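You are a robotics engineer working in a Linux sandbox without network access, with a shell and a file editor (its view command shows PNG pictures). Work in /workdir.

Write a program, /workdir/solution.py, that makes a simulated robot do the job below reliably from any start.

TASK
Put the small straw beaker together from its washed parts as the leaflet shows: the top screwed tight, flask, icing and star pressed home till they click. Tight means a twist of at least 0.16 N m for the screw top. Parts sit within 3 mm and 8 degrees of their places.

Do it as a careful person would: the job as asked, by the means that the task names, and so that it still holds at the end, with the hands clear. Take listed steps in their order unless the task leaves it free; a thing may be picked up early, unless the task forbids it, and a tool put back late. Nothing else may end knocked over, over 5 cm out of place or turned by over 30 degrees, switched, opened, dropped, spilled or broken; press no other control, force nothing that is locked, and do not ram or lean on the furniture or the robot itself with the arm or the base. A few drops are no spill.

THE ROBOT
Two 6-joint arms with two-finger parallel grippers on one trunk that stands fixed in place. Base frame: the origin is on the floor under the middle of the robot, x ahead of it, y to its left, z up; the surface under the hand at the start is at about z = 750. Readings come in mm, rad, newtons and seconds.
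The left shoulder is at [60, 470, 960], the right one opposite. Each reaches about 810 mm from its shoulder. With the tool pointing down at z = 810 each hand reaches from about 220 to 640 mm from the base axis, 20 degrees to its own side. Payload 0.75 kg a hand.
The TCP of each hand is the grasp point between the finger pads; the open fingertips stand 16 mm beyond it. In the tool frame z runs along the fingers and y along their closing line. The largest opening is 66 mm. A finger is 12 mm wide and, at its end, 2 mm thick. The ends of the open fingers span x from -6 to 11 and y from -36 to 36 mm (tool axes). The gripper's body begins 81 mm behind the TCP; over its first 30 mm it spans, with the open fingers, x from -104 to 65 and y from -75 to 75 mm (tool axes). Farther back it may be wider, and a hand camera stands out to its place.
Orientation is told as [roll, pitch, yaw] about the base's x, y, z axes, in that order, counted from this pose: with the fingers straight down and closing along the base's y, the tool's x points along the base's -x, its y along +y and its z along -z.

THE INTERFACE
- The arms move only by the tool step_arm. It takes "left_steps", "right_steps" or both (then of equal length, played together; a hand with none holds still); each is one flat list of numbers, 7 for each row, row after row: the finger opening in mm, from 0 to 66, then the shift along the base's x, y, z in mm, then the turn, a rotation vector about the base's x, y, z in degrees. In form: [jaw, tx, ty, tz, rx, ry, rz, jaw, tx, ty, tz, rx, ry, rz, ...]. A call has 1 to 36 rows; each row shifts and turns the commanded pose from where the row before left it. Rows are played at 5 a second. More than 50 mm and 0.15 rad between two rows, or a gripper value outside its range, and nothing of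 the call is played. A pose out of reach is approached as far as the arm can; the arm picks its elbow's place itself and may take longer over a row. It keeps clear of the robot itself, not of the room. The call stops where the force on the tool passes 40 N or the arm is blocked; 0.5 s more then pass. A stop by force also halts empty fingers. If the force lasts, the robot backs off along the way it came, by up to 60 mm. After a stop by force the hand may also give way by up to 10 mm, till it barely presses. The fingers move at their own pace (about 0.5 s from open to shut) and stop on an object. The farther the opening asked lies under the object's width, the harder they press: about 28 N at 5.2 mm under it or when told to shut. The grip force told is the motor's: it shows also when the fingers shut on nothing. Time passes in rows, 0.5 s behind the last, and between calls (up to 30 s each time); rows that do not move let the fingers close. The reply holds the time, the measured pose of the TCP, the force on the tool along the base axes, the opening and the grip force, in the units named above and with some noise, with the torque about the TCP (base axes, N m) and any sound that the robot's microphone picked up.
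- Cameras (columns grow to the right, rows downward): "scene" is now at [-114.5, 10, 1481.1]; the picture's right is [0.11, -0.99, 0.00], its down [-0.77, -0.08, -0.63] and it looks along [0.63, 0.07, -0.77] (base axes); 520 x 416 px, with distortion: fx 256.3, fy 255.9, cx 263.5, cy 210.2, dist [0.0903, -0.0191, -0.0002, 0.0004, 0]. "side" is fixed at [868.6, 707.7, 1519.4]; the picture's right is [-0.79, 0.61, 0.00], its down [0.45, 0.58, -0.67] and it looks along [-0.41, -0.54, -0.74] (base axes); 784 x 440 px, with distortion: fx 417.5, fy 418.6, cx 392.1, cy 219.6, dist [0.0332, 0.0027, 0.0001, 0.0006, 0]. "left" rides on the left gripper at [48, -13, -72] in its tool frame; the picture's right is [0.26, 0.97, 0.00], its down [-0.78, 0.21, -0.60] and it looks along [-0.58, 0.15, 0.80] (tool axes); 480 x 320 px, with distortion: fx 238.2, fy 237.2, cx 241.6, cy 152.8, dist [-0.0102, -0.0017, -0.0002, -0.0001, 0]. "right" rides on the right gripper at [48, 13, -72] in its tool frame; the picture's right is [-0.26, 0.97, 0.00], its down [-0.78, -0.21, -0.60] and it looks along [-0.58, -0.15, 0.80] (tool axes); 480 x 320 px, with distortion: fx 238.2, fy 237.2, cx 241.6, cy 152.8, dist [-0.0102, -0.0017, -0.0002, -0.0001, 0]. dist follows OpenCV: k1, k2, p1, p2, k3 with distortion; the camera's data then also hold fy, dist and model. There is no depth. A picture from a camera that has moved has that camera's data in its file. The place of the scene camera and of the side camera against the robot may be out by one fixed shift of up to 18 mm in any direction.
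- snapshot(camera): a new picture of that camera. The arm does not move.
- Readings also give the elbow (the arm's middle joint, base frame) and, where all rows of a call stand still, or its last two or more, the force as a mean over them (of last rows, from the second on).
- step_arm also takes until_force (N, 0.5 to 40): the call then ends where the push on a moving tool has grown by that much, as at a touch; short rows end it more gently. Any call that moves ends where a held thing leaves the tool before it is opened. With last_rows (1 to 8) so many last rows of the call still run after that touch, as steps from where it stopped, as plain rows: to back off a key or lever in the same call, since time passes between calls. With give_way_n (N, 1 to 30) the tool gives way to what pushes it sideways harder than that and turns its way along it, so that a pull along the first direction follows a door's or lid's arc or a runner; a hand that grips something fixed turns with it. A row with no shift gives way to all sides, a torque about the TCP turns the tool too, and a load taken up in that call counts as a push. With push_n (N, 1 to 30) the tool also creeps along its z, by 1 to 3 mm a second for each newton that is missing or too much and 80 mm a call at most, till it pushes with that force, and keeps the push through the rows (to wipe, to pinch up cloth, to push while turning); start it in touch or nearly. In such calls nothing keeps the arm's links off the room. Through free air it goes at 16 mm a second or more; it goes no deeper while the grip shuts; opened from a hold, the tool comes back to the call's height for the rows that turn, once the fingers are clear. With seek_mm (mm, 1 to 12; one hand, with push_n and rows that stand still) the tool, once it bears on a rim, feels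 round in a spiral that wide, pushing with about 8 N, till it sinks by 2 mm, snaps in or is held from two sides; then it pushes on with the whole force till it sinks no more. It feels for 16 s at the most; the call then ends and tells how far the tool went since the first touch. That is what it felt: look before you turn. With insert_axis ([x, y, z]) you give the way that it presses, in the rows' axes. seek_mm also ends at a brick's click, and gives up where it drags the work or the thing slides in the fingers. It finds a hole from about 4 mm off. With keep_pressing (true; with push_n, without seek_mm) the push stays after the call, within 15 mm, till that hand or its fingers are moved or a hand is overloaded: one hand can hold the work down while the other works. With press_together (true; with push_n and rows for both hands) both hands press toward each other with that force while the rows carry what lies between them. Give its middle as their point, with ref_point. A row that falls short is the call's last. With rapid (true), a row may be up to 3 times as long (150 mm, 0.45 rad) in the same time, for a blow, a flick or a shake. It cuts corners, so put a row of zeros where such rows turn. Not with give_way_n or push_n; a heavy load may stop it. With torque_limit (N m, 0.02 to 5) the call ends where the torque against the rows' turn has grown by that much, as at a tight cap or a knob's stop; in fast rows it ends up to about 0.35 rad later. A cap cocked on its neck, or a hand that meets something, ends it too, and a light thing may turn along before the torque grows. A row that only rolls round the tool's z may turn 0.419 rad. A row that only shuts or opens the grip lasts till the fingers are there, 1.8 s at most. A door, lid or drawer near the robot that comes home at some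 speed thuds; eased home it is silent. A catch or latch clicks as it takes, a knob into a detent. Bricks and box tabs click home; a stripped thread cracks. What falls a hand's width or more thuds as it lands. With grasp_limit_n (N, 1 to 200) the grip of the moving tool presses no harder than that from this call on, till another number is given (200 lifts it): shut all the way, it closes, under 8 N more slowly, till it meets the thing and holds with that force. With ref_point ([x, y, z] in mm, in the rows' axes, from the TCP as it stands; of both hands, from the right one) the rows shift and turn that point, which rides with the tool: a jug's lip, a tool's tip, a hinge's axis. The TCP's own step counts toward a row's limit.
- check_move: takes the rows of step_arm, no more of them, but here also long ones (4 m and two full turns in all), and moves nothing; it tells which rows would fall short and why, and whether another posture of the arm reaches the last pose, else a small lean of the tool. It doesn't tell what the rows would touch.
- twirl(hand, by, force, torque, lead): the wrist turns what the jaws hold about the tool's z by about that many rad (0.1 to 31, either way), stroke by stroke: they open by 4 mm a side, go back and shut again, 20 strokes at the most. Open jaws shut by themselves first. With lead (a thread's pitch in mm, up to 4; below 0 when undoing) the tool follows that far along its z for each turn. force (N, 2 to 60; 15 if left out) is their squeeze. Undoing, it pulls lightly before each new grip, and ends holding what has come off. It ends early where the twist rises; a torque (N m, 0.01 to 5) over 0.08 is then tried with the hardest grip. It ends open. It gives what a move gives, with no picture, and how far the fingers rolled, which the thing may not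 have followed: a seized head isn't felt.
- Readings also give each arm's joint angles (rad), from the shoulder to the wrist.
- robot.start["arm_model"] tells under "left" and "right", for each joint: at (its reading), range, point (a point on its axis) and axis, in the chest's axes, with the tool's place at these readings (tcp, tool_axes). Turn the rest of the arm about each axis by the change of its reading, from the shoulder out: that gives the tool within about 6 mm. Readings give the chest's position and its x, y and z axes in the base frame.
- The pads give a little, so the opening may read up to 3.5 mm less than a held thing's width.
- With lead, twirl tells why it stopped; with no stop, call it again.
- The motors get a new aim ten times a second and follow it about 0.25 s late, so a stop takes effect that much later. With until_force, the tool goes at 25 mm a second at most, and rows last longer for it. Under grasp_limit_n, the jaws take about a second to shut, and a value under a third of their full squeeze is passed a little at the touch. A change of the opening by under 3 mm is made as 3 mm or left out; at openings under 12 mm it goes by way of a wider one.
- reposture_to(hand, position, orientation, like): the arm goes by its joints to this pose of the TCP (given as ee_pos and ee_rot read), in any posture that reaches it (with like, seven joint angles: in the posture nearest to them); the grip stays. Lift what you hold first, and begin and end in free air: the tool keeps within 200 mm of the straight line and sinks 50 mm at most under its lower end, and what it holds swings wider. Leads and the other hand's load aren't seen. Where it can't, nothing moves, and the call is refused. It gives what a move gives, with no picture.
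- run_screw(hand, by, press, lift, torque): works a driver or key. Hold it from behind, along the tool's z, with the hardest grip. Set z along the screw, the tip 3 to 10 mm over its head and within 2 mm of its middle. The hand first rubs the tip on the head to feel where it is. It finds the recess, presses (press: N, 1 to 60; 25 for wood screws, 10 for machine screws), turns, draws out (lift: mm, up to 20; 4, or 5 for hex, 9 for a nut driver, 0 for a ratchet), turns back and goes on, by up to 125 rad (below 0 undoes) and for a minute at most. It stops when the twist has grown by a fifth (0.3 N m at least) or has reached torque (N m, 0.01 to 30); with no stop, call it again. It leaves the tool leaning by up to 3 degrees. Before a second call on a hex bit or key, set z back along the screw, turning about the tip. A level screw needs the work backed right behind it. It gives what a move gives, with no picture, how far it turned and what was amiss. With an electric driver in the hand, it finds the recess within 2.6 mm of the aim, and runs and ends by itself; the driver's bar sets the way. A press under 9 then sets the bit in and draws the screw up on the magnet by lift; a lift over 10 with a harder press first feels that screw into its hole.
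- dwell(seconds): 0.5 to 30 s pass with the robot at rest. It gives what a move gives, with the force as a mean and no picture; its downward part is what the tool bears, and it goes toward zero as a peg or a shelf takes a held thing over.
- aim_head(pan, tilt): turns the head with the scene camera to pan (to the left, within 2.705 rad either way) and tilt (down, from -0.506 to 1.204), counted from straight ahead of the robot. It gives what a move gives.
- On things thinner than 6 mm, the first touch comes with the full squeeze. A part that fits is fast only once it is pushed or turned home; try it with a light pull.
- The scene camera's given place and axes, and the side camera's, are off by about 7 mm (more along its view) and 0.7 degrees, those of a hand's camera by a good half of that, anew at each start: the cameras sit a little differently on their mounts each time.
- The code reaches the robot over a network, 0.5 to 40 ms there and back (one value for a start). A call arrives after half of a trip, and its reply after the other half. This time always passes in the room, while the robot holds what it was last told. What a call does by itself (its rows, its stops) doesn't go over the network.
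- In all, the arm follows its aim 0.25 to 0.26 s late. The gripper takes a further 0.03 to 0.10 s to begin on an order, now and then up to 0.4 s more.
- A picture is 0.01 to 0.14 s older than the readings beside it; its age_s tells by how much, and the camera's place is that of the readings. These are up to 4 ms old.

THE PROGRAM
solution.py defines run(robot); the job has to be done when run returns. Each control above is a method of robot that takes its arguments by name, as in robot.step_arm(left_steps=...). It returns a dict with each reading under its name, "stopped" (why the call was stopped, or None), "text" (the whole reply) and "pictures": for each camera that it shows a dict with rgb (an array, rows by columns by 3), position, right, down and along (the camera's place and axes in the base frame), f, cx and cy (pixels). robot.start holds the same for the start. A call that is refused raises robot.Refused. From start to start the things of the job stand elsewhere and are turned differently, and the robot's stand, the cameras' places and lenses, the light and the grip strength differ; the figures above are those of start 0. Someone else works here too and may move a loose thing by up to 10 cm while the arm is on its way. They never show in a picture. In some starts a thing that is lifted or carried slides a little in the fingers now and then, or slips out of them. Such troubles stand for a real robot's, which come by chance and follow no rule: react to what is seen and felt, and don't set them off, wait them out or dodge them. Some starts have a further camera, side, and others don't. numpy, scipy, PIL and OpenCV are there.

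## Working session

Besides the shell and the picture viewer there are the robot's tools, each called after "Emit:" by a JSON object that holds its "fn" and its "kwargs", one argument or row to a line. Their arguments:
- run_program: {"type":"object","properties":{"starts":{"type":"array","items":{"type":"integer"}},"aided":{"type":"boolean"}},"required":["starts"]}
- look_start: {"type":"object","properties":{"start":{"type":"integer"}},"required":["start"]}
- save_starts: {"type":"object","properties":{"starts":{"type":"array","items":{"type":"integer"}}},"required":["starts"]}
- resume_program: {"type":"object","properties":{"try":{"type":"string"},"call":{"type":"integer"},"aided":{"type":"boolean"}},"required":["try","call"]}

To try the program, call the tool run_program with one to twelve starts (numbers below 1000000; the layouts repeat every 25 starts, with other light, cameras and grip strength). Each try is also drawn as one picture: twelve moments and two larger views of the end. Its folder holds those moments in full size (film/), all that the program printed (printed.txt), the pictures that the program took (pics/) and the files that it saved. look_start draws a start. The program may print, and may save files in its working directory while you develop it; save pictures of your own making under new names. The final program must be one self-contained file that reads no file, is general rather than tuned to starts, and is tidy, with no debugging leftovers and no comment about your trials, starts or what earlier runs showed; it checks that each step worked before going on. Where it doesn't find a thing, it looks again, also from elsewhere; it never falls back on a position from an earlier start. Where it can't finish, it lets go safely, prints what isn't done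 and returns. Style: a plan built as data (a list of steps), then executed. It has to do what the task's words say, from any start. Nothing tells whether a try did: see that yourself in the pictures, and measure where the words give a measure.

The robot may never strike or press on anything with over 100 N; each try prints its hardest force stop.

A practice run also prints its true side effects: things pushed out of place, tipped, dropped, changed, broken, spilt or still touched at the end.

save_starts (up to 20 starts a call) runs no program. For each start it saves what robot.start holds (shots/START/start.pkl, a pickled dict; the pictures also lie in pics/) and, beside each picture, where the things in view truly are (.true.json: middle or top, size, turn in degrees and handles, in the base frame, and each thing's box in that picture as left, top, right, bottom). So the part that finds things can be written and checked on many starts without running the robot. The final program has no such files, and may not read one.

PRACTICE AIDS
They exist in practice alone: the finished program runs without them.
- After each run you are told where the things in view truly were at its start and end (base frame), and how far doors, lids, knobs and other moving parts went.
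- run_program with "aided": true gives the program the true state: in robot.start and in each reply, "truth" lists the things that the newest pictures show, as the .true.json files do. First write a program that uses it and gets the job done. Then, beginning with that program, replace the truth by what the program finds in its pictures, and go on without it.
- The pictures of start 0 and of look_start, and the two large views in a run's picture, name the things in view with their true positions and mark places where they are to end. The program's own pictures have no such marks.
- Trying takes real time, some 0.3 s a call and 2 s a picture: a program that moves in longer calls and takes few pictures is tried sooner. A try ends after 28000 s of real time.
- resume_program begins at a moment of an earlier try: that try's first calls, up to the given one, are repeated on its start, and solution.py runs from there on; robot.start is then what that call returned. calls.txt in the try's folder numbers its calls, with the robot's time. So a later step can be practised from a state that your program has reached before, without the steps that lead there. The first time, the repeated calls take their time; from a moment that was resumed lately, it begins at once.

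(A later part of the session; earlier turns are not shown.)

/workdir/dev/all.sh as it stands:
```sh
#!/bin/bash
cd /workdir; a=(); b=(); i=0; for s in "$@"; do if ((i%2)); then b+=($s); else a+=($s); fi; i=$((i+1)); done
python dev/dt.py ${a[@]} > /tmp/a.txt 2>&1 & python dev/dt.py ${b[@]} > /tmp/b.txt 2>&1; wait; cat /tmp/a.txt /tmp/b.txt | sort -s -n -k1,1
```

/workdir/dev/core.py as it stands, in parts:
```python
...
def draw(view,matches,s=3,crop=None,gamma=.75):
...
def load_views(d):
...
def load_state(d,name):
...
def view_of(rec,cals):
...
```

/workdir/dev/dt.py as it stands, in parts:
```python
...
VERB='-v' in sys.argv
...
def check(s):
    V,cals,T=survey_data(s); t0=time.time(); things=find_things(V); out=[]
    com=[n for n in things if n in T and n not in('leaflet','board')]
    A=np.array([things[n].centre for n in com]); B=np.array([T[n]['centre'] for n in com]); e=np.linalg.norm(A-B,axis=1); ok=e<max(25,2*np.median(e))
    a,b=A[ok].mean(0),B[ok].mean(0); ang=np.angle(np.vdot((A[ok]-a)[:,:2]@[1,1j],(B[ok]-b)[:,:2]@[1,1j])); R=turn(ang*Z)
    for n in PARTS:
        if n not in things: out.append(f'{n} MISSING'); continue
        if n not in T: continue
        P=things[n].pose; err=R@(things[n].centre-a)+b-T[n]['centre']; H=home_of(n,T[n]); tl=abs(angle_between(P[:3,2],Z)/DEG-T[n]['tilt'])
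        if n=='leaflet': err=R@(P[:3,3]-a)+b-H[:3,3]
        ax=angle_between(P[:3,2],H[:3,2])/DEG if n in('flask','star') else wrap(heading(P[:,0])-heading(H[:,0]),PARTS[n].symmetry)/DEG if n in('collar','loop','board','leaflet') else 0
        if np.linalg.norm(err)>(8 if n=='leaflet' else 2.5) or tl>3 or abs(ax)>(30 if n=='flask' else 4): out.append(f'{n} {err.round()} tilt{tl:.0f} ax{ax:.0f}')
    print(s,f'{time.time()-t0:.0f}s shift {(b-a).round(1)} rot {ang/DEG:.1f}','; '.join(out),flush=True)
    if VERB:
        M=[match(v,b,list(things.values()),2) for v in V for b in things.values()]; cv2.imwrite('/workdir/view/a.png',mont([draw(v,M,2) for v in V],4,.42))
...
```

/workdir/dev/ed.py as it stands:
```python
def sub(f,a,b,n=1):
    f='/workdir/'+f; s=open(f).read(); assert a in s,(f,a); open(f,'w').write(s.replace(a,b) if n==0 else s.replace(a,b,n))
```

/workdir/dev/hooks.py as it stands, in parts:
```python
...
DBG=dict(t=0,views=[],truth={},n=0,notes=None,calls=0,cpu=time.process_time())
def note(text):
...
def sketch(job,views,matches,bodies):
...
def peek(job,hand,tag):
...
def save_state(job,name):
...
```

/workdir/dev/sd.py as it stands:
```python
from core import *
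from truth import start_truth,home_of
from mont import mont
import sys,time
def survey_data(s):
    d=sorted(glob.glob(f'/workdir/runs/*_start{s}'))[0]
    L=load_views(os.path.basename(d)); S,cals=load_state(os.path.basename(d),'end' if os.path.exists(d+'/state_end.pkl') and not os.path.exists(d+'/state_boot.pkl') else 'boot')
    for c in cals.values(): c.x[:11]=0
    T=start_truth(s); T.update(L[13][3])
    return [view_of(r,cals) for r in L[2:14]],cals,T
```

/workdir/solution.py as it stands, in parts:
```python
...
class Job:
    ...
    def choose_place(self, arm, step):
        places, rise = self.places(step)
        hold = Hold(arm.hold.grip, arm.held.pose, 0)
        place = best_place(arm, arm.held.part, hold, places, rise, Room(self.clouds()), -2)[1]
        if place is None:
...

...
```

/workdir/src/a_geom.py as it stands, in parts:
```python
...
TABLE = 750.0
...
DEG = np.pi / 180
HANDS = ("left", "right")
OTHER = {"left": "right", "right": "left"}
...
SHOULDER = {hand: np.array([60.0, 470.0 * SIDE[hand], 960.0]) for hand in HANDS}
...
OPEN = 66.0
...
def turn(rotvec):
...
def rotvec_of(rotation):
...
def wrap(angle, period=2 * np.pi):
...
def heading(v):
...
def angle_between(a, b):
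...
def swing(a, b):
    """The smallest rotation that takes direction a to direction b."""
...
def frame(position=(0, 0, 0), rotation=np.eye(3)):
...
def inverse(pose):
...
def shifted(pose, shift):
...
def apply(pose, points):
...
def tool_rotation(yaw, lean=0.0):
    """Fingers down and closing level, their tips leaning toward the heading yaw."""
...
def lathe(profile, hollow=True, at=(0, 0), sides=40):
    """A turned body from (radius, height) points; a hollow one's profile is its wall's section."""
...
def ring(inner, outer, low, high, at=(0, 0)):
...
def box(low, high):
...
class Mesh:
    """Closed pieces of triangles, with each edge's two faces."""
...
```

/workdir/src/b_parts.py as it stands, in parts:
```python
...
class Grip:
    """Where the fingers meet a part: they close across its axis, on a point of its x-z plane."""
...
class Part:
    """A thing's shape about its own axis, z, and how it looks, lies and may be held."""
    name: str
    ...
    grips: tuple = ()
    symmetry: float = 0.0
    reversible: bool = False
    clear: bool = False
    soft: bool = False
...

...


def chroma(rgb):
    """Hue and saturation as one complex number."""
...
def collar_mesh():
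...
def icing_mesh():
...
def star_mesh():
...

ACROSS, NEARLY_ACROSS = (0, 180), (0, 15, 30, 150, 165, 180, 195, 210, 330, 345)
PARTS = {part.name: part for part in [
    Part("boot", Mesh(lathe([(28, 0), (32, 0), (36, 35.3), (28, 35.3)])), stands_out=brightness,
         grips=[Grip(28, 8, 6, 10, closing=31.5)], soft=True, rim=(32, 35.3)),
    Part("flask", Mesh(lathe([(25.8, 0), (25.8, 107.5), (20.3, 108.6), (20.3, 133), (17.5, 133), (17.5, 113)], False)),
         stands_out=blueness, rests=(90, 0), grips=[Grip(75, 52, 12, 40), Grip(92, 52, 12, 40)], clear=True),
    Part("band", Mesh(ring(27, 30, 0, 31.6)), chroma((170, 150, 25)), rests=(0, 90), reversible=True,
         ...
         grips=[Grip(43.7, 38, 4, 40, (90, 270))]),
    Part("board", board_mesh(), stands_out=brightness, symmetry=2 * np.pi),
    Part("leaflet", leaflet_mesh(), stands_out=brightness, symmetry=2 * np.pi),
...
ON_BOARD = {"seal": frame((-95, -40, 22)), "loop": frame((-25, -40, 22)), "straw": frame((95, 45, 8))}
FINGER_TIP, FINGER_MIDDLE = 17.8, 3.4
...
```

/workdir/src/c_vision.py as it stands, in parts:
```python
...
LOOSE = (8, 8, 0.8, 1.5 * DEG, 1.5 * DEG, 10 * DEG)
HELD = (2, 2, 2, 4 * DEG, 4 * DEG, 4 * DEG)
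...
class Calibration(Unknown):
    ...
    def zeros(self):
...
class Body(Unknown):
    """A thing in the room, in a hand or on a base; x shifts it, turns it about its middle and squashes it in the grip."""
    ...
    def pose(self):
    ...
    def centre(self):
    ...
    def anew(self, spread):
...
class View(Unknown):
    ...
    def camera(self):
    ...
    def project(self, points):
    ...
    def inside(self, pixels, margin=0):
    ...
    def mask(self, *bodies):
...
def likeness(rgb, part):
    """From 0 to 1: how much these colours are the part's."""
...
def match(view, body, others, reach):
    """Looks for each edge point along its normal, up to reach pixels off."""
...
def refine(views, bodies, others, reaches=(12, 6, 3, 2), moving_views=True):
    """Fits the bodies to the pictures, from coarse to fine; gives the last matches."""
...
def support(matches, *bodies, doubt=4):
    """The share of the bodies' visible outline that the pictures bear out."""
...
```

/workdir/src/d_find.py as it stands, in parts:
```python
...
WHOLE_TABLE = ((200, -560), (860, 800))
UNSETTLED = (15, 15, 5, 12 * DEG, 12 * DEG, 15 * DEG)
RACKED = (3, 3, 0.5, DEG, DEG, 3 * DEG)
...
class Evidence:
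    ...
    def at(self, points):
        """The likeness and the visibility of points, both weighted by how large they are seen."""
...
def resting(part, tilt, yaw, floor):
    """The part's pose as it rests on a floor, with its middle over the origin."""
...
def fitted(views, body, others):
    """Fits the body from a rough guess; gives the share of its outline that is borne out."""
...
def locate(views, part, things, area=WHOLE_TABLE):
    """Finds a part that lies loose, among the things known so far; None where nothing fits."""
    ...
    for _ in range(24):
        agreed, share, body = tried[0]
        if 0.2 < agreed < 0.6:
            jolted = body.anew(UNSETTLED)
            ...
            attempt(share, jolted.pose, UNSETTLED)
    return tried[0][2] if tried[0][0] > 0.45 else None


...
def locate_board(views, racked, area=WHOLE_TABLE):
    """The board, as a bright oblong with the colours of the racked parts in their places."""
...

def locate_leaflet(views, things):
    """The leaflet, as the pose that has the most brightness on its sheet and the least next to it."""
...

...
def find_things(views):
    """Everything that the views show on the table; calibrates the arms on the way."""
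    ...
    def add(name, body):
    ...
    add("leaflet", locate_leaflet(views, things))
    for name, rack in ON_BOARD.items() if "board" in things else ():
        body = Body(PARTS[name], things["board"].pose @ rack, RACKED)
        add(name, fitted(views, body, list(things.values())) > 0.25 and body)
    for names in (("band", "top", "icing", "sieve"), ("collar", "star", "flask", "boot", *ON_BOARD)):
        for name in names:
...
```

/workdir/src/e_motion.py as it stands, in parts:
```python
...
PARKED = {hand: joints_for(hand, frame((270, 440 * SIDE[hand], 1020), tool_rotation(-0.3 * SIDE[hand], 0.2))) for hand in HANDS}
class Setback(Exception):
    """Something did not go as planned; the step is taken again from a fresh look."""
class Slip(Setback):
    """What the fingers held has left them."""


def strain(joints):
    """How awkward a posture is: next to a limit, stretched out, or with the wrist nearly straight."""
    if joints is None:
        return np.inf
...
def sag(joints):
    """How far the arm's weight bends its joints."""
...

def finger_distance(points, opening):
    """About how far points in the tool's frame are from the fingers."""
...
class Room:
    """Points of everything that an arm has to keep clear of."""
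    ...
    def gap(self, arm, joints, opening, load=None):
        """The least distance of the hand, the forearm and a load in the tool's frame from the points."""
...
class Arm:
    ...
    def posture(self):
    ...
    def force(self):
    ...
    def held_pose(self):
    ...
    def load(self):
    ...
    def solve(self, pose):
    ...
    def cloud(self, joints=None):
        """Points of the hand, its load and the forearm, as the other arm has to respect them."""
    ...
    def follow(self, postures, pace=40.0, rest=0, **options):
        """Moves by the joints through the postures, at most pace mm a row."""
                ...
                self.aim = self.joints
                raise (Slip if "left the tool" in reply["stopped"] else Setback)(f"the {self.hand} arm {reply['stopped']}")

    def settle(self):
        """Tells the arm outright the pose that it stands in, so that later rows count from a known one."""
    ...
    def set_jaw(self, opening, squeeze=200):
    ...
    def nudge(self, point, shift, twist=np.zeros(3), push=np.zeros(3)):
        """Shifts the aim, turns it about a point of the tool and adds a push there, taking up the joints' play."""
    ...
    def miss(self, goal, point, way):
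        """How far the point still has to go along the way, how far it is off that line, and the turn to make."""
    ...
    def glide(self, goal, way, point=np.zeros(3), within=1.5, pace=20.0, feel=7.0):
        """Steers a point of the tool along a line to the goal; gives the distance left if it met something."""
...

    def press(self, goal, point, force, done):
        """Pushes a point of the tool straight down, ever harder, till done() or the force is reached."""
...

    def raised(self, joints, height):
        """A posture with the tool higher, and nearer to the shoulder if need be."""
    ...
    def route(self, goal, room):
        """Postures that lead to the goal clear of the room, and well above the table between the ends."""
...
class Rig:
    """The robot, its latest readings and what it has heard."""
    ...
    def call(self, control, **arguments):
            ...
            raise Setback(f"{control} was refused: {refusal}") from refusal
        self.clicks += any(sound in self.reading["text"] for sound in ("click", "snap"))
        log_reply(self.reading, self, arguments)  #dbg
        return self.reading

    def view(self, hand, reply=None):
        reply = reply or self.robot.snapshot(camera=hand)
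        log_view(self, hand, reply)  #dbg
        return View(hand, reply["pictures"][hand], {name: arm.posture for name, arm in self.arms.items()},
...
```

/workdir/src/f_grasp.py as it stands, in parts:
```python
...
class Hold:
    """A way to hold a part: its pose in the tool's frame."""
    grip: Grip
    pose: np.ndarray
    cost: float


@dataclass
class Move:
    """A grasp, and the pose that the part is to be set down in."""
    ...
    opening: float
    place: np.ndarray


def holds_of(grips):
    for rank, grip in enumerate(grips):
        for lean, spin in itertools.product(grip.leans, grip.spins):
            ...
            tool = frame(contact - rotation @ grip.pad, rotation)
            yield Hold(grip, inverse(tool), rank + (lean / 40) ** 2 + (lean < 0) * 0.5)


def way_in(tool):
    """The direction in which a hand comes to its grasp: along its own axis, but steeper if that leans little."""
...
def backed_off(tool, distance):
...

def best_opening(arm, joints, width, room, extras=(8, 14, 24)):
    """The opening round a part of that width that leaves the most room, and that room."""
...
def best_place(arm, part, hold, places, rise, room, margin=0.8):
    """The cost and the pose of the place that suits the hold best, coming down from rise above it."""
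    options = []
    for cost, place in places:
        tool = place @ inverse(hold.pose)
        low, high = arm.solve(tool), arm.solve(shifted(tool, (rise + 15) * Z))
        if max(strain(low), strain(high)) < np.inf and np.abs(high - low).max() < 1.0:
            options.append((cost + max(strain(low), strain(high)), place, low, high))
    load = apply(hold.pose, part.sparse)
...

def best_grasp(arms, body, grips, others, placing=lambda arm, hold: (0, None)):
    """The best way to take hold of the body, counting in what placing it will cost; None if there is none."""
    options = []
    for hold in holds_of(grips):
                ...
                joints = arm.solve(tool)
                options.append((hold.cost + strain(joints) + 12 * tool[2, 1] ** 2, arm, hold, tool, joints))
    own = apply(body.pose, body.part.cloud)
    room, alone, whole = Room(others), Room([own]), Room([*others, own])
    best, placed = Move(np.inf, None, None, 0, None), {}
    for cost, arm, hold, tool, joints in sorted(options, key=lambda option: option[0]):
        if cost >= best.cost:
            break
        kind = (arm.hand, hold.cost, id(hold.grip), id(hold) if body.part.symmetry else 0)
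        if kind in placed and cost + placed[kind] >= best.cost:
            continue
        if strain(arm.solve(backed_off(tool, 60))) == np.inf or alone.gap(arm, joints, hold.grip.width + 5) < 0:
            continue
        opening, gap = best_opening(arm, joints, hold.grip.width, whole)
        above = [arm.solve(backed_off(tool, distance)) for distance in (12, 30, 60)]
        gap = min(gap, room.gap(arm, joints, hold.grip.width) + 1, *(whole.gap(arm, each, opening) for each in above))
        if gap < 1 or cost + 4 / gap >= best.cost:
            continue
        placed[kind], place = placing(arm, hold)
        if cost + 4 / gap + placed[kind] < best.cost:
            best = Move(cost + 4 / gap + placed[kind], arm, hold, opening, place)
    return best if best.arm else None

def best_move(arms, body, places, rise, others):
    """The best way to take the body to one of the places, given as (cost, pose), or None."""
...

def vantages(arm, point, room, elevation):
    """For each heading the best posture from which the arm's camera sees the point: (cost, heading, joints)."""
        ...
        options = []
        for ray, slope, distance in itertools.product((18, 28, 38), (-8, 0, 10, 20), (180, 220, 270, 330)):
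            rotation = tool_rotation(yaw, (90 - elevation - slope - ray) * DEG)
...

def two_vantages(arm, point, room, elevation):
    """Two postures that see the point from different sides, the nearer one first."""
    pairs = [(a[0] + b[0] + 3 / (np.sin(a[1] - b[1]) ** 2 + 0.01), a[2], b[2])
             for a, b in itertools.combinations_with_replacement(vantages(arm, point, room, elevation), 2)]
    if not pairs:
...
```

```bash
cd /workdir; cat > dev/t1.py <<'EOF'
from core import *
L=load_views('033_start0'); S,cals=load_state('033_start0','end'); ims=[]
for k in (8,9,10,11):
    v=view_of(L[k],cals); m=likeness(v.rgb,PARTS['star']); m=cv2.GaussianBlur(m,None,8); y,x=np.unravel_index(m.argmax(),m.shape)
    if k>9: y-=0
    ims.append(draw(v,[],3,(x,y,150,150)))
cv2.imwrite('/workdir/view/a.png',np.hstack(ims))
EOF
rm -f view/a.png; python dev/t1.py; grep -E "m0(09|10|13|16)" runs/033_start0/notes.txt
```

```text
899   m009 0.91 star at [ 360.7 -269.4  758.8] tilt 93.3 d [-0.3  1.3  0.4] [ 0.4 -0.2 -0.2] sq 0.00 true-est [ 1.8 -2.4 -0.2] tilt 93
916   m010 0.85 star at [ 358.5 -269.9  802.6] tilt 93.0 d [ 0.  0. -0.] [0. 0. 0.] sq 0.00 true-est [ 3.  -1.2 -0.1] tilt 93
933   m013 0.83 star at [300.3  51.6 957.5] tilt 0.6 d [-0.3 -0.5  0.7] [-1.1 -0.6 -0.2] sq 0.00 true-est [ 3.5 -2.4 -0.3] tilt 1
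933   m013 0.87 boot at [300.9  51.9 751.2] tilt 0.4 d [-0.7  0.9  1.2] [ 0.3 -0.3 -0. ] sq -0.00 true-est [ 2.2 -2.8 -1.9] tilt 0
933   m013 0.91 icing at [300.4  50.9 906.8] tilt 0.5 d [ 0.4 -0.2  1.1] [ 0.1 -0.  -0. ] sq -0.00 true-est [ 3.7 -1.9  0.5] tilt 0
964   m016 0.73 star at [302.1  50.1 923.7] tilt 1.2 d [-1.   0.1 -1.7] [ 0.1 -1.5 -0.5] sq -0.00 true-est [ 2.5 -1.1  1.5] tilt 0
964   m016 0.78 boot at [300.6  50.4 750.5] tilt 0.2 d [-0.3 -1.6  0.5] [ 0.2 -0.   0. ] sq 0.00 true-est [ 2.5 -1.3 -1.2] tilt 0
964   m016 0.89 icing at [301.3  50.  905.5] tilt 0.2 d [0.9 0.1 0.5] [ 0.  -0.  -1.4] sq 0.00 true-est [ 2.7 -0.9  1.7] tilt 0
```

View /workdir/view/a.png

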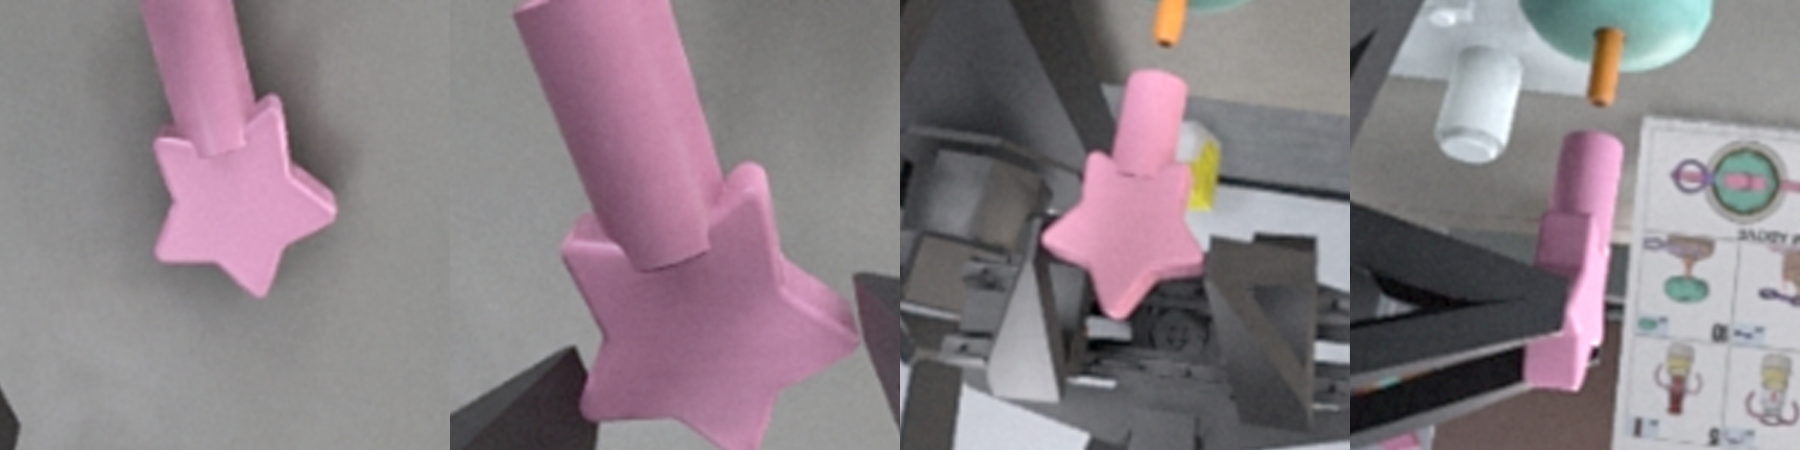

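```bash
cd /workdir; cat > dev/e1.py <<'EOF'
from ed import sub
sub('src/d_find.py','''    return tried[0][2] if tried[0][0] > 0.45 else None''','''    agreed, share, body = tried[0]
    return body if agreed > (0.33 if part.colour and share > 0.3 else 0.48) else None''')
sub('dev/dt.py','''    if VERB:''','''    pickle.dump(([c.x for c in cals.values()],[v.x for v in V],{n:b.pose for n,b in things.items()}),open(f'/workdir/view/sv{s}.pkl','wb'))
    if VERB:''')
EOF
cd dev; python e1.py; cd ..; cat >> dev/sd.py <<'EOF'
def surveyed(s):
    V,cals,T=survey_data(s); C,X_,P=pickle.load(open(f'/workdir/view/sv{s}.pkl','rb'))
    for c,x in zip(cals.values(),C): c.x[:]=x
    for v,x in zip(V,X_): v.x[:]=x
    return V,cals,T,{n:Body(PARTS[n],p) for n,p in P.items()}
EOF
dev/all.sh $(seq 101 114) | cut -c1-150; cat > dev/t1.py <<'EOF'
from sd import *
for s in range(101,115):
    V,cals,T,B=surveyed(s); out=[]
    for n in ('collar','star','flask','top','icing','boot','band','sieve'):
        b=B[n].anew(UNSETTLED); a=fitted(V,b,[x for k,x in B.items() if k!=n]); out.append(f"{n} {b.x[2]:+.1f}")
        if n=='collar': out.append(f"z {b.pose[2,3]:.1f} tilt {angle_between(b.pose[:3,2],Z)/DEG:.1f} T {T[n]['centre'][2]} {T[n]['tilt']} {T[n]['foot_top_z']}")
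    print(s,*out)
EOF
python dev/t1.py
```

```text
101 27s shift [-0.3 -0.8  0.2] rot 0.2 flask [2. 4. 0.] tilt0 ax12; board [ 3. -0.  1.] tilt2 ax-1
102 32s shift [-6.2 -3.  -0.5] rot -0.3 flask [ 2.  1. -1.] tilt0 ax0; collar [ 1. -1.  2.] tilt1 ax0
103 27s shift [-3.1 -0.7 -0.2] rot -0.0 
104 23s shift [-7.7 -2.3  0.1] rot -0.1 flask [-0.  3. -0.] tilt0 ax11; straw [ 1. -3. -1.] tilt0 ax0
105 28s shift [-5.3 -0.3 -0.3] rot 0.1 collar [ 0. -2.  2.] tilt0 ax0
106 29s shift [-10.6  -5.1  -0.3] rot -0.3 
107 27s shift [-2.3 -0.   0.3] rot 0.0 
108 28s shift [-4.1  0.9  0. ] rot 0.5 flask [-5.  5. -0.] tilt0 ax8; collar [ 0. -2.  2.] tilt0 ax-1
109 35s shift [-2.9  0.6 -0. ] rot 0.4 
110 26s shift [ 1.1 -3.4  0. ] rot -0.6 
111 27s shift [ 2.  -2.2 -0.1] rot -0.1 straw [ 0. -3. -1.] tilt0 ax0
112 25s shift [-2.1 -2.2  0.2] rot 0.0 sieve [-0.  3. -0.] tilt0 ax0; icing [ 1.  2. -0.] tilt0 ax0
113 28s shift [-1.7 -0.9 -0.1] rot -0.0 star [ 2. -2.  0.] tilt0 ax0
114 29s shift [-5.5  0.4 -0.5] rot -0.1 collar [-1. -2.  2.] tilt0 ax1; leaflet [ 9.  6. -0.] tilt1 ax3
101 collar +0.0 z 812.9 tilt 5.2 T 786.0 5 [747.0, 824.0] star +0.0 flask +0.5 top -0.6 icing -0.8 boot -0.0 band +0.1 sieve +0.2
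102 collar +0.0 z 815.0 tilt 4.0 T 786.0 5 [747.0, 824.0] star -0.0 flask -0.3 top -0.3 icing -0.2 boot +0.2 band +0.1 sieve -0.6
103 collar -0.0 z 776.7 tilt 68.5 T 765.0 68 [726.0, 805.0] star -0.1 flask -0.3 top -0.1 icing +0.2 boot +0.0 band -0.1 sieve +0.1
104 collar +0.5 z 809.1 tilt 0.3 T 782.0 0 [749.0, 815.0] star -0.5 flask +0.1 top +0.0 icing +0.1 boot +0.1 band +0.2 sieve -0.1
105 collar +0.0 z 810.8 tilt 0.4 T 782.0 0 [749.0, 815.0] star +0.3 flask +0.0 top -0.1 icing +0.0 boot -0.5 band +0.3 sieve -0.1
106 collar +0.0 z 808.8 tilt 1.0 T 782.0 0 [749.0, 815.0] star +0.2 flask -0.0 top -0.1 icing -0.0 boot -0.5 band +0.1 sieve +0.3
107 collar +0.2 z 808.6 tilt 0.3 T 782.0 0 [749.0, 815.0] star -0.1 flask +0.3 top -0.1 icing +0.0 boot +0.1 band +0.0 sieve -0.4
108 collar +0.0 z 809.9 tilt 0.3 T 782.0 0 [749.0, 815.0] star -0.1 flask -0.3 top +0.2 icing +0.3 boot +0.0 band -0.1 sieve -0.2
109 collar +0.0 z 810.1 tilt 0.3 T 782.0 0 [749.0, 815.0] star +0.1 flask -1.7 top -0.2 icing +0.3 boot +0.1 band -0.9 sieve -0.1
110 collar +0.6 z 809.3 tilt 0.2 T 782.0 0 [749.0, 815.0] star +0.0 flask +0.1 top -0.1 icing +0.3 boot +0.4 band -0.3 sieve -0.1
111 collar -0.0 z 810.2 tilt 0.4 T 782.0 0 [749.0, 815.0] star +0.1 flask +0.1 top +0.0 icing -0.3 boot -0.1 band -0.0 sieve -0.2
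112 collar +0.2 z 808.6 tilt 0.2 T 782.0 0 [749.0, 815.0] star +0.1 flask +0.2 top -0.4 icing -0.1 boot -0.0 band +0.4 sieve -0.2
113 collar +0.6 z 809.4 tilt 0.7 T 782.0 0 [749.0, 815.0] star +0.2 flask -0.1 top -0.5 icing +0.3 boot +0.0 band -0.0 sieve -0.7
114 collar -0.0 z 810.8 tilt 0.4 T 782.0 0 [749.0, 815.0] star +0.0 flask +0.3 top -0.0 icing +0.0 boot -0.4 band -0.6 sieve -0.1
```

```bash
cd /workdir; cat > dev/t1.py <<'EOF'
from sd import *
ims=[]
for s in (101,102,104,109):
    V,cals,T,B=surveyed(s)
    xs=np.arange(500,1000,1.5); ys=np.arange(-300,800,1.5)
    G=np.stack(np.meshgrid(xs,ys[::-1],750.),-1)[:,:,0]
    out=np.zeros(G.shape,np.float32)
    for k in (9,8,4,5):
        v=V[k]; P=apply(inverse(v.camera()),G); px=v.project(P).astype(np.float32); ok=v.inside(px)&(P[...,2]>30)
        hid=cv2.remap(v.mask(*v.hands,B['leaflet']),px,None,cv2.INTER_NEAREST)>0
        im=cv2.remap(v.rgb,px,None,cv2.INTER_LINEAR); m=ok&~hid; out[m]=im[m]
    im=np.ascontiguousarray((255*np.clip(out/255,0,1)**.75).astype(np.uint8)[:,:,::-1])
    for x in range(500,1000,50): cv2.line(im,(int((x-500)/1.5),0),(int((x-500)/1.5),8),(0,255,255)); cv2.putText(im,str(x//10),(int((x-500)/1.5)-8,20),0,.35,(0,255,255))
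    c=apply(B['leaflet'].pose,[(-210,0,0),(210,0,0),(210,149,0),(-210,149,0)]); cv2.polylines(im,[np.c_[(c[:,0]-500)/1.5,(800-c[:,1])/1.5].astype(np.int32)],True,(0,255,0))
    ims.append(im)
cv2.imwrite('/workdir/view/a.png',np.hstack(ims))
EOF
rm -f view/a.png; python dev/t1.py
```

```text
(no output)
```

View /workdir/view/a.png

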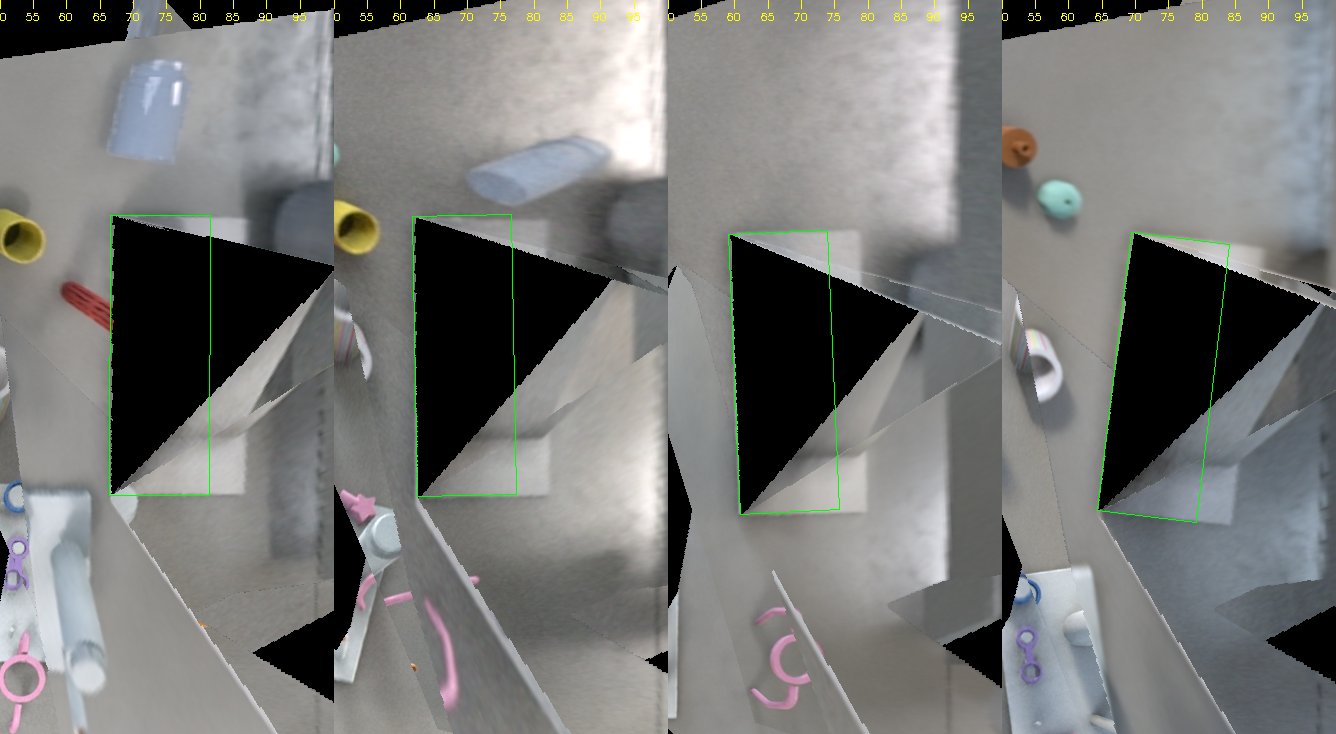

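```bash
cd /workdir; cp -r src /tmp/src_backup1; cat > src/g_job.py <<'EOF'


# ---------------------------------------------------------------- the plan


@dataclass
class Step:
    """A part goes down onto another one, or onto the table.

    gate is its height over that one where the two meet, seat where it ends, slides how far over the
    seat the fingers leave it. in_line parts point along the collar's handles.
    """
    part: str
    onto: str = None
    gate: float = 0.0
    seat: float = 0.0
    slides: float = 0.0
    finish: str = None
    in_line: bool = False


PLAN = [
    Step("boot"),
    Step("flask", "boot", gate=35.3, seat=5, finish="click"),
    Step("band", "flask", gate=108, seat=30.3, slides=70),
    Step("collar", "flask", gate=133, seat=109.5),
    Step("sieve", "flask", gate=134, seat=38.8),
    Step("seal", "sieve", gate=101, seat=97.6, slides=2.5, finish="square"),
    Step("top", "seal", gate=4.8, seat=-18.4, slides=6, finish="screw"),
    Step("straw", "top", gate=39, seat=-67.5),
    Step("loop", "top", gate=39, seat=27.4, in_line=True),
    Step("icing", "straw", gate=125, seat=100, finish="click"),
    Step("star", "straw", gate=139, seat=119, finish="click", in_line=True),
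]
ATTEMPTS = 7


# ---------------------------------------------------------------- the table and what is on it

SURVEY = {  # x, y, z of the hand, and the heading and lean of its fingers in degrees
    "left": [(360, 140, 980, -60, 30), (240, 220, 1020, -20, 0), (470, 220, 980, 40, 30), (510, 300, 1020, 60, 0),
             (510, 540, 1020, -60, 0), (240, 620, 1020, -20, 0)],
    "right": [(280, -60, 1020, 80, 0), (440, -140, 1020, -40, 0), (480, -140, 980, 40, 30), (510, -300, 1020, 60, 0),
              (240, -460, 980, 80, 30), (300, -360, 990, -10, 15)]}
STANDING = (6, 6, 1.0, 0.7 * DEG, 0.7 * DEG, 0.1 * DEG)
SEATED = (0.6, 0.6, 0.4, 0.2 * DEG, 0.2 * DEG, 4 * DEG)
FRESH = (3, 3, 4, 3 * DEG, 3 * DEG, 6 * DEG)


def around(point, radius):
    return np.maximum(point[:2] - radius, WHOLE_TABLE[0]), np.minimum(point[:2] + radius, WHOLE_TABLE[1])


def steadied(body, before):
    """The body's pose; a round one is spun back about its axis to how it was taken to lie before."""
    pose = body.pose
    if body.part.symmetry:
        return pose
    return frame(pose[:3, 3], swing(before[:3, 2], pose[:3, 2]) @ before[:3, :3])


class Bench:
    """Knows where the things are, looks at them and gets the arms about between them."""

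    def __init__(self, robot):
        self.rig = Rig(robot)
        self.arms = list(self.rig.arms.values())
        self.things, self.last_seen, self.built = {}, {}, {}

    def other(self, arm):
        return self.rig.arms[OTHER[arm.hand]]

    def free_arms(self):
        return [arm for arm in self.arms if arm.held is None and not arm.steadying]

    def clouds(self, *without):
        return [apply(body.pose, body.part.cloud) for name, body in self.things.items() if name not in without]

    def lose(self, name):
        self.last_seen[name] = self.things.pop(name).centre

    def park(self, arm):
        self.travel(arm, PARKED[arm.hand])

    def make_way(self, arm, *goals):
        """Parks the other arm if it is near any of the arm's goals."""
        other = self.other(arm)
        room = Room([other.cloud()])
        if other in self.free_arms() and min(room.gap(arm, goal, OPEN, arm.load) for goal in goals) < 18:
            self.park(other)

    def travel(self, arm, goal):
        if strain(goal) == np.inf:
            raise Setback(f"the {arm.hand} arm cannot reach there")
        other, parking = self.other(arm), goal is PARKED[arm.hand]
        if not parking:
            self.make_way(arm, goal)
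        path = arm.route(goal, Room([*self.clouds(), other.cloud()]))
        if path is None and other in self.free_arms() and not parking:
            self.park(other)
            path = arm.route(goal, Room([*self.clouds(), other.cloud()]))
        if path is None:
            raise Setback(f"the {arm.hand} arm finds no free way")
        arm.follow([joints - sag(joints) for joints in path], pace=40 if arm.held is None else 30, rest=2)

    def look_round(self, varied=0):
        """Views of the whole table; each further round takes them from somewhat different places."""
        views, random = [], np.random.default_rng(varied)
        for arm in self.free_arms():
            arm.jaw = OPEN
            for station in SURVEY[arm.hand]:
                for attempt in range(30):
                    x, y, z, yaw, lean = station + random.normal(size=5) * [40, 40, 15, 35, 8] * (varied + attempt > 0)
                    joints = arm.solve(frame((x, y, z), tool_rotation(yaw * DEG, lean * DEG)))
                    if strain(joints) < np.inf and z > 960 and Room(self.clouds()).gap(arm, joints, OPEN) > 24:
                        self.travel(arm, joints)
                        views.append(self.rig.view(arm.hand))
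                        break
        return views

    def look_at(self, arm, point, elevation, distances=(180, 220, 270, 330), keep_clear=()):
        """Two views of a point, from different sides."""
        views, arm.jaw = [], OPEN
        if self.other(arm) in self.free_arms() and np.linalg.norm(self.other(arm).pose[:3, 3] - point) < 220:
            self.park(self.other(arm))
        room = Room([*self.clouds(), self.other(arm).cloud(), *keep_clear])
        for joints in two_vantages(arm, point, room, elevation, distances):
            self.travel(arm, joints)
            views.append(self.rig.view(arm.hand))
            views[-1].spread *= [7, 7, 7, 3, 3, 3]
        return views

    def nearest_free_arm(self, point):
        return min(self.free_arms(), key=lambda arm: np.linalg.norm(SHOULDER[arm.hand] - point))

    def survey(self):
        """Looks over the whole table, finds the things and calibrates the arms on them."""
        for arm in self.arms:
            arm.settle()
        views = []
        for varied in range(3):
            views += self.look_round(varied)
            self.things = find_things(views)
            if len(self.things) == len(PARTS):
                break

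    def identify(self, views, name, area):
        """Looks for a loose or racked part in the views, and notes where it is."""
        if name in ON_BOARD and "board" in self.things and not self.on_rack(views, name):
            board = self.things["board"]
            racked = [each for each in ON_BOARD if each not in self.built]
            moved = locate_board(views, racked, around(board.centre, 130))
            if moved and fitted(views, moved, []) > fitted(views, board.anew(LOOSE), []) + 0.15:
                self.things["board"] = moved
                for each in set(racked) & set(self.things):
                    self.things[each] = Body(PARTS[each], moved.pose @ ON_BOARD[each])
        body = self.on_rack(views, name) or locate(views, PARTS[name], self.things, area)
        if body:
            self.things[name] = body
        return body

    def on_rack(self, views, name):
        return name in ON_BOARD and "board" in self.things and locate_racked(views, name, self.things)

    def look_for(self, name):
        """Looks for a part round where it was last, and then all over the table."""
        if name in self.last_seen:
            point = self.last_seen.pop(name) * [1, 1, 0] + (TABLE + 20) * Z
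            views = self.look_at(self.nearest_free_arm(point), point, 60, (280, 330, 380))
            if self.identify(views, name, around(point, 190)):
                return
        views = []
        for varied in range(2):
            views += self.look_round(varied)
            if self.identify(views, name, WHOLE_TABLE):
                return
        raise Setback(f"the {name} is nowhere to be seen")

    def measure(self, views, bodies):
        matches = refine(views, bodies, [*self.things.values(), *(arm.held for arm in self.arms if arm.held)])
        sketch(self, views, matches, bodies)  #dbg
        return matches

    def measure_beaker(self, views, *fresh):
        """Measures the beaker as a whole, with parts just put on it and whatever the hands hold.

        Gives the share of the outline that was borne out for the beaker, for its latest part and for each of the others.
        """
        before = self.things["boot"].pose
        boot = Body(PARTS["boot"], frame(before[:3, 3] * [1, 1, 0] + TABLE * Z), STANDING)
        stand = inverse(frame(before[:3, 3], swing(Z, before[:3, 2])))
        for name in fresh:
            self.things[name] = Body(PARTS[name], stand @ self.things[name].pose, FRESH, base=boot)
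        for name, height in self.built.items():
            seat = frame(height * Z, turn(heading(self.things[name].pose[:, 0]) * Z))
            self.things[name] = Body(PARTS[name], seat, SEATED, base=boot)
        self.things["boot"] = boot
        for arm in self.arms:
            arm.held = arm.held and arm.held.anew(HELD)
        beaker = [self.things[name] for name in self.built]
        others = [*(arm.held for arm in self.arms if arm.held), *(self.things[name] for name in fresh)]
        matches = self.measure(views, [*others, *beaker])
        return {"beaker": support(matches, *beaker or others),
                **{body.part.name: support(matches, body) for body in [*beaker[-1:], *others]}}

    def find_beaker(self):
        """Looks for the beaker round where it stood."""
        before = self.things["boot"].pose
        views = self.look_at(self.nearest_free_arm(before[:3, 3]), before[:3, 3] + 50 * Z, 35, (280, 330, 380))
        if self.measure_beaker(views)["beaker"] > 0.55:
            return
        loose = {name: body for name, body in self.things.items() if name not in self.built}
        boot = locate(views, PARTS["boot"], loose, around(before[:3, 3], 150))
        if boot is None:
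            raise Setback("the beaker is not seen standing")
        tried = []
        for yaw in range(0, 360, 15) if "collar" in self.built else [0]:
            moved = frame(boot.pose[:3, 3], turn(yaw * DEG * Z)) @ frame(-before[:3, 3])
            beaker = {name: Body(PARTS[name], moved @ self.things[name].pose, LOOSE) for name in self.built}
            pointing = [body for body in beaker.values() if body.part.symmetry >= np.pi]
            matches = [match(view, body, list(beaker.values()), 6) for view in views for body in pointing]
            tried.append((sum(m.weights.sum() for m in matches), beaker))
        self.things.update(max(tried, key=lambda entry: entry[0])[1])
        self.measure_beaker(views)

    def look_in_hand(self, arm):
        """Measures how the part sits in the fingers, where it may have swivelled, slid or given way."""
        view, held, pad = self.rig.view(arm.hand), arm.held, arm.hold.grip.pad
        squashes = {held.x[6], 0.08, 0.16, 0.24} if held.part.soft else {0}
        best = (-1, None)
        for swivel, slide in sorted(itertools.product(range(-36, 37, 12), (0, 5, -4)), key=lambda at: abs(at[0]) + 2 * abs(at[1])):
            moved = frame(pad + slide * Z, turn(swivel * DEG * Y)) @ frame(-pad) @ held.pose
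            for squash in squashes:
                guess = Body(held.part, moved, HELD, arm.hand, squash)
                best = max(best, (support(refine([view], [guess], []), guess), guess), key=lambda pair: pair[0])
            if best[0] > 0.75:
                break
        arm.held = best[1].anew(HELD)
        if support(self.measure([view], [arm.held]), arm.held) < 0.3:
            arm.held = held
            if abs(arm.posture.width - arm.hold.grip.width) > 6 or arm.posture.width < 1:
                raise Slip(f"the {held.part.name} is not in the fingers", arm)

    def free_spots(self, name, room, xs, ys):
        """Points on the table with their distances from other things, where that is more than room."""
        spots = np.array([(x, y, TABLE) for x in range(*xs, 10) for y in range(*ys, 10)])
        gaps = cKDTree(Room(self.clouds(name)).points[:, :2]).query(spots[:, :2])[0]
        return spots[gaps > room], gaps[gaps > room]

    def building_spots(self):
        """Free spots that both hands reach, best first, as (cost, point)."""
        spots, gaps = self.free_spots("boot", 46, (300, 460), (-160, 220))
        reaches = np.sort([np.linalg.norm((spots - SHOULDER[hand])[:, :2], axis=1) for hand in HANDS], axis=0)
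        costs = (np.maximum(100 - gaps, 0) / 18) ** 2 + (np.maximum(reaches[1] - 530, 0) / 45) ** 2
        return [(costs[k], spots[k]) for k in np.argsort(costs) if reaches[0, k] < 550]

    def spare_poses(self, part):
        """The ways that a part can be laid down on a free spot before either arm."""
        spots, gaps = self.free_spots(part.name, part.mesh.radius + 15, (300, 560), (-300, 560))
        costs = [np.maximum(part.mesh.radius + 70 - gaps, 0) * 4 + np.linalg.norm(spots[:, :2] - (400, 280 * side), axis=1) / 2
                 for side in (1, -1)]
        return [shifted(resting(part, tilt, yaw * DEG, 0), spots[cost.argmin()])
                for cost in costs if len(cost) for tilt in part.rests for yaw in range(0, 360, 30)]


# ---------------------------------------------------------------- handling the parts

HOVER = 16.0
TWIRL_HEIGHT = 28.0
STEADYING = [Grip(height, 52, 12, 40) for height in (80, 86)]
AWKWARD = 14.0


class Job(Bench):
    """Carries out the steps of the plan."""

    def places(self, step):
        """The poses that the step's part may end in, with their costs, and how high it has to come in."""
        if step.onto is None:
            return [(cost, frame(spot, turn(yaw * DEG * Z))) for cost, spot in self.building_spots()[:3]
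                    for yaw in range(0, 360, 20)], 40
        onto = self.things[step.onto].pose
        seat = apply(onto, step.gate * Z) + (step.seat + step.slides - step.gate) * Z
        peak = max(apply(self.things[name].pose, PARTS[name].mesh.vertices)[:, 2].max() for name in self.built)
        if step.part == "collar":
            yaws = [(abs(off) / 8, (line + off) * DEG) for line in (0, 180) for off in (0, -15, 15, -30, 30)]
        elif step.in_line:
            yaws = [(0, heading(self.things["collar"].pose[:, 0]) + flip) for flip in (0, np.pi)]
        else:
            yaws = [(0, yaw * DEG) for yaw in range(0, 360, 10)]
        return [(cost, frame(seat, turn(yaw * Z))) for cost, yaw in yaws], peak - seat[2] + HOVER

    def stopovers(self, step):
        """Poses on the table from which the step's part goes to its place, with what that costs."""
        part, others = PARTS[step.part], self.clouds(step.part)
        placing = placer(part, *self.places(step), others)
        moves = [(best_grasp(self.arms, Body(part, pose), part.grips, others, placing), pose) for pose in self.spare_poses(part)]
        return [(move.cost, pose) for move, pose in moves if move]

    def choose_move(self, step):
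        """The grasp for the step's part: straight to its place or, failing a good one, to a better lie on the table."""
        body, others = self.things[step.part], self.clouds(step.part)
        move = best_grasp(self.arms, body, body.part.grips, others, placer(body.part, *self.places(step), others))
        if move is None or move.cost > AWKWARD:
            detour = best_grasp(self.arms, body, body.part.grips, others, placer(body.part, self.stopovers(step), 30, others), 0)
            if detour and (move is None or detour.cost < move.cost - 2):
                return replace(detour, direct=False)
        if move is None:
            raise Setback(f"no hand can take the {step.part} to its place")
        return move

    def approach(self, step):
        """Brings a hand before the step's part and measures it there; gives the move and the pose to shut in."""
        name = step.part
        for _ in range(4):
            if name not in self.things:
                self.look_for(name)
            move = self.choose_move(step)
            arm, before = move.arm, self.things[name].pose
            tool = before @ inverse(move.hold.pose)
            note(f"pick {name} {arm.hand} cost {move.cost:.1f} direct {move.direct} open {move.opening} tool z {tool[:3, 2].round(2)} q {np.degrees(arm.solve(tool)).round()}")  #dbg
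            self.make_way(arm, arm.solve(tool))
            arm.jaw = OPEN
            self.travel(arm, arm.solve(backed_off(tool, 60)))
            views, seen = [self.rig.view(arm.hand)], self.things[name].anew(LOOSE)
            if support(self.measure(views, [seen]), seen) > 0.55:
                self.things[name] = seen
            else:
                self.lose(name)
                seen = self.identify(views, name, around(self.last_seen[name], 130))
            if seen:
                now = steadied(seen, before) @ inverse(move.hold.pose)
                if np.linalg.norm(now[:3, 3] - tool[:3, 3]) < 15 and np.linalg.norm(rotvec_of(now[:3, :3] @ tool[:3, :3].T)) < 0.25:
                    return move, now
        raise Setback(f"the {name} is not found where it was seen")

    def close_on(self, arm, tool, move):
        """Goes the last stretch to a grasp and shuts the fingers."""
        grip, way = move.hold.grip, way_in(tool)
        arm.jaw = move.opening
        arm.glide(backed_off(tool, grip.depth + 14), way, grip.pad, within=0.9)
        if arm.glide(tool, way, grip.pad, within=1.2, pace=6) > 3:
            raise Setback("the fingers met something on their way")
        arm.set_jaw(0, grip.squeeze)
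        note(f" shut {arm.posture.width} force {self.rig.reading[arm.hand + '_gripper_force']} at {arm.miss(tool, grip.pad, way)[:2]}")  #dbg
        if abs(arm.posture.width - grip.width) > 6 or arm.posture.width < 0.8:
            raise Setback("the fingers missed")

    def pinch(self, arm, tool, move):
        """Takes the seal by the top of its wall: the inner fingertip slides off the peg's edge into the gap."""
        pad = move.hold.grip.pad
        arm.jaw = 13
        arm.glide(shifted(tool, 4 * Z), -Z, pad, within=0.7)
        on_peg = arm.glide(shifted(tool, -4.7 * Z), -Z, pad, within=1, pace=2.5, feel=4)
        arm.set_jaw(5)
        for depth in (2, 1.5) if on_peg or self.things["seal"].centre[2] > TABLE + 16 else (1,):
            arm.nudge(pad, -depth * Z)
        arm.set_jaw(0)
        note(f" pinched {arm.posture.width} at {arm.miss(tool, pad, -Z)[:2]}")  #dbg
        if not 1 < arm.posture.width < 6:
            raise Setback("the fingers missed")

    def pick(self, step):
        """Takes the step's part up; gives the move."""
        move, tool = self.approach(step)
        arm, part = move.arm, PARTS[step.part]
        (self.pinch if step.part == "seal" else self.close_on)(arm, tool, move)
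        arm.held, arm.hold = Body(part, inverse(arm.pose) @ tool @ move.hold.pose, HELD, arm.hand), move.hold
        del self.things[step.part]
        self.lift(arm)
        self.rig.clicks = 0
        self.look_in_hand(arm)
        return move

    def lift(self, arm):
        """Raises the held part straight up till it is off whatever it stands on or in."""
        own, others = apply(arm.held_pose, arm.held.part.cloud), Room(self.clouds()).points
        within = cKDTree(own[:, :2]).query(others[:, :2], distance_upper_bound=8)[0] < 8
        height = max(others[within, 2].max(initial=0) - own[:, 2].min() + 9, 14)
        arm.glide(shifted(arm.pose, height * Z), Z, arm.hold.grip.pad, within=4, pace=10, feel=18)
        arm.follow([arm.raised(arm.aim, 30)], pace=15, rest=1)

    def choose_place(self, arm, places, rise):
        hold = Hold(arm.hold.grip, arm.held.pose, 0)
        return best_place(arm, arm.held.part, hold, places, rise, Room(self.clouds()), -2)[1]

    def set_down(self, arm, places=()):
        """Puts what the hand holds on the table: in the best of the places, or else anywhere free."""
        place = self.choose_place(arm, places, 30)
        if place is None:
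            place = self.choose_place(arm, [(0, pose) for pose in self.spare_poses(arm.held.part)], 30)
        if place is None:
            raise Setback(f"the {arm.held.part.name} cannot be laid down as it is held")
        self.travel(arm, arm.solve(shifted(place, 45 * Z) @ inverse(arm.held.pose)))
        self.look_in_hand(arm)
        arm.glide(shifted(place, -1.5 * Z) @ inverse(arm.held.pose), -Z, arm.hold.grip.pad, within=3, pace=12, feel=5)
        self.let_go(arm)

    def let_go(self, arm, slides=0.0):
        """Opens the fingers where the part is and backs away from it."""
        body = Body(arm.held.part, shifted(arm.held_pose, -slides * Z))
        self.things[body.part.name], arm.held = body, None
        extras = (5,) if arm.hold.grip.corner else (5, 8, 14, 24)
        arm.set_jaw(best_opening(arm, arm.joints, arm.hold.grip.width, Room(self.clouds()), extras)[0])
        arm.back_away()

    def line_up(self, arm, step):
        """Measures the held part and the beaker together, from two sides with the free hand's camera."""
        onto = self.things[step.onto].pose
        lowered = arm.cloud() - (arm.held_pose[2, 3] - onto[2, 3] - step.seat - step.slides) * Z
        views = self.look_at(self.other(arm), apply(onto, step.gate * Z) + 8 * Z, 26, keep_clear=[lowered])
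        views.append(self.rig.view(arm.hand))
        before, held = dict(self.things), arm.held
        seen = self.measure_beaker(views)
        if seen[step.part] < 0.55:
            arm.held = held
            self.look_in_hand(arm)
            seen = self.measure_beaker(views)
        if seen["beaker"] < 0.45:
            self.things = before
            self.find_beaker()
            raise Setback("the beaker was not where it had been")
        if seen[step.part] < 0.4:
            self.set_down(arm)
            raise Setback(f"the {step.part} could not be made out in the fingers")

    def insert(self, arm, step):
        """Brings the held part over the beaker and lowers it to its seat; gives the tool's pose for that."""
        places, rise = self.places(step)
        place = self.choose_place(arm, places, rise)
        if place is None:
            self.set_down(arm, self.stopovers(step))
            raise Setback(f"the {step.part} sat too badly in the fingers")
        self.travel(arm, arm.solve(shifted(place, (rise + 14) * Z) @ inverse(arm.held.pose)))
        arm.glide(shifted(place, rise * Z) @ inverse(arm.held.pose), -Z, arm.held.pose[:3, 3], within=2)
        for attempt in range(4):
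            self.line_up(arm, step)
            places, rise = self.places(step)
            place = min((pose for _, pose in places), key=lambda pose: angle_between(pose[:3, 0], place[:3, 0]))
            if not step.in_line:
                place = frame(place[:3, 3], swing(arm.held_pose[:3, 2], Z) @ arm.held_pose[:3, :3])
            foot, travel = arm.held.pose[:3, 3], step.gate - step.seat - step.slides
            seated = place @ inverse(arm.held.pose)
            arm.glide(shifted(seated, (travel + 3) * Z), -Z, foot, within=0.4, pace=10)
            left = arm.glide(shifted(seated, max(travel - 4, 0) * Z), -Z, foot, within=0.7 if step.slides else 1.5, pace=2, feel=5)
            if left == 0 and (step.finish == "screw" or not step.slides):
                arm.glide(shifted(seated, -1 * Z), -Z, foot, within=2.5, pace=10, feel=6)
            left = arm.miss(seated, foot, -Z)[0]
            note(f" {step.part} attempt {attempt}: {left:.1f} of {travel:.1f} left; {arm.miss(seated, foot, -Z)[1].round(1)}")  #dbg
            peek(self, self.other(arm).hand, 'in')  #dbg
            if left < max(min(travel - 2.5, 6), 2):
                return seated
            arm.glide(shifted(seated, (rise + 10) * Z), Z, foot, within=3, pace=8, feel=20)
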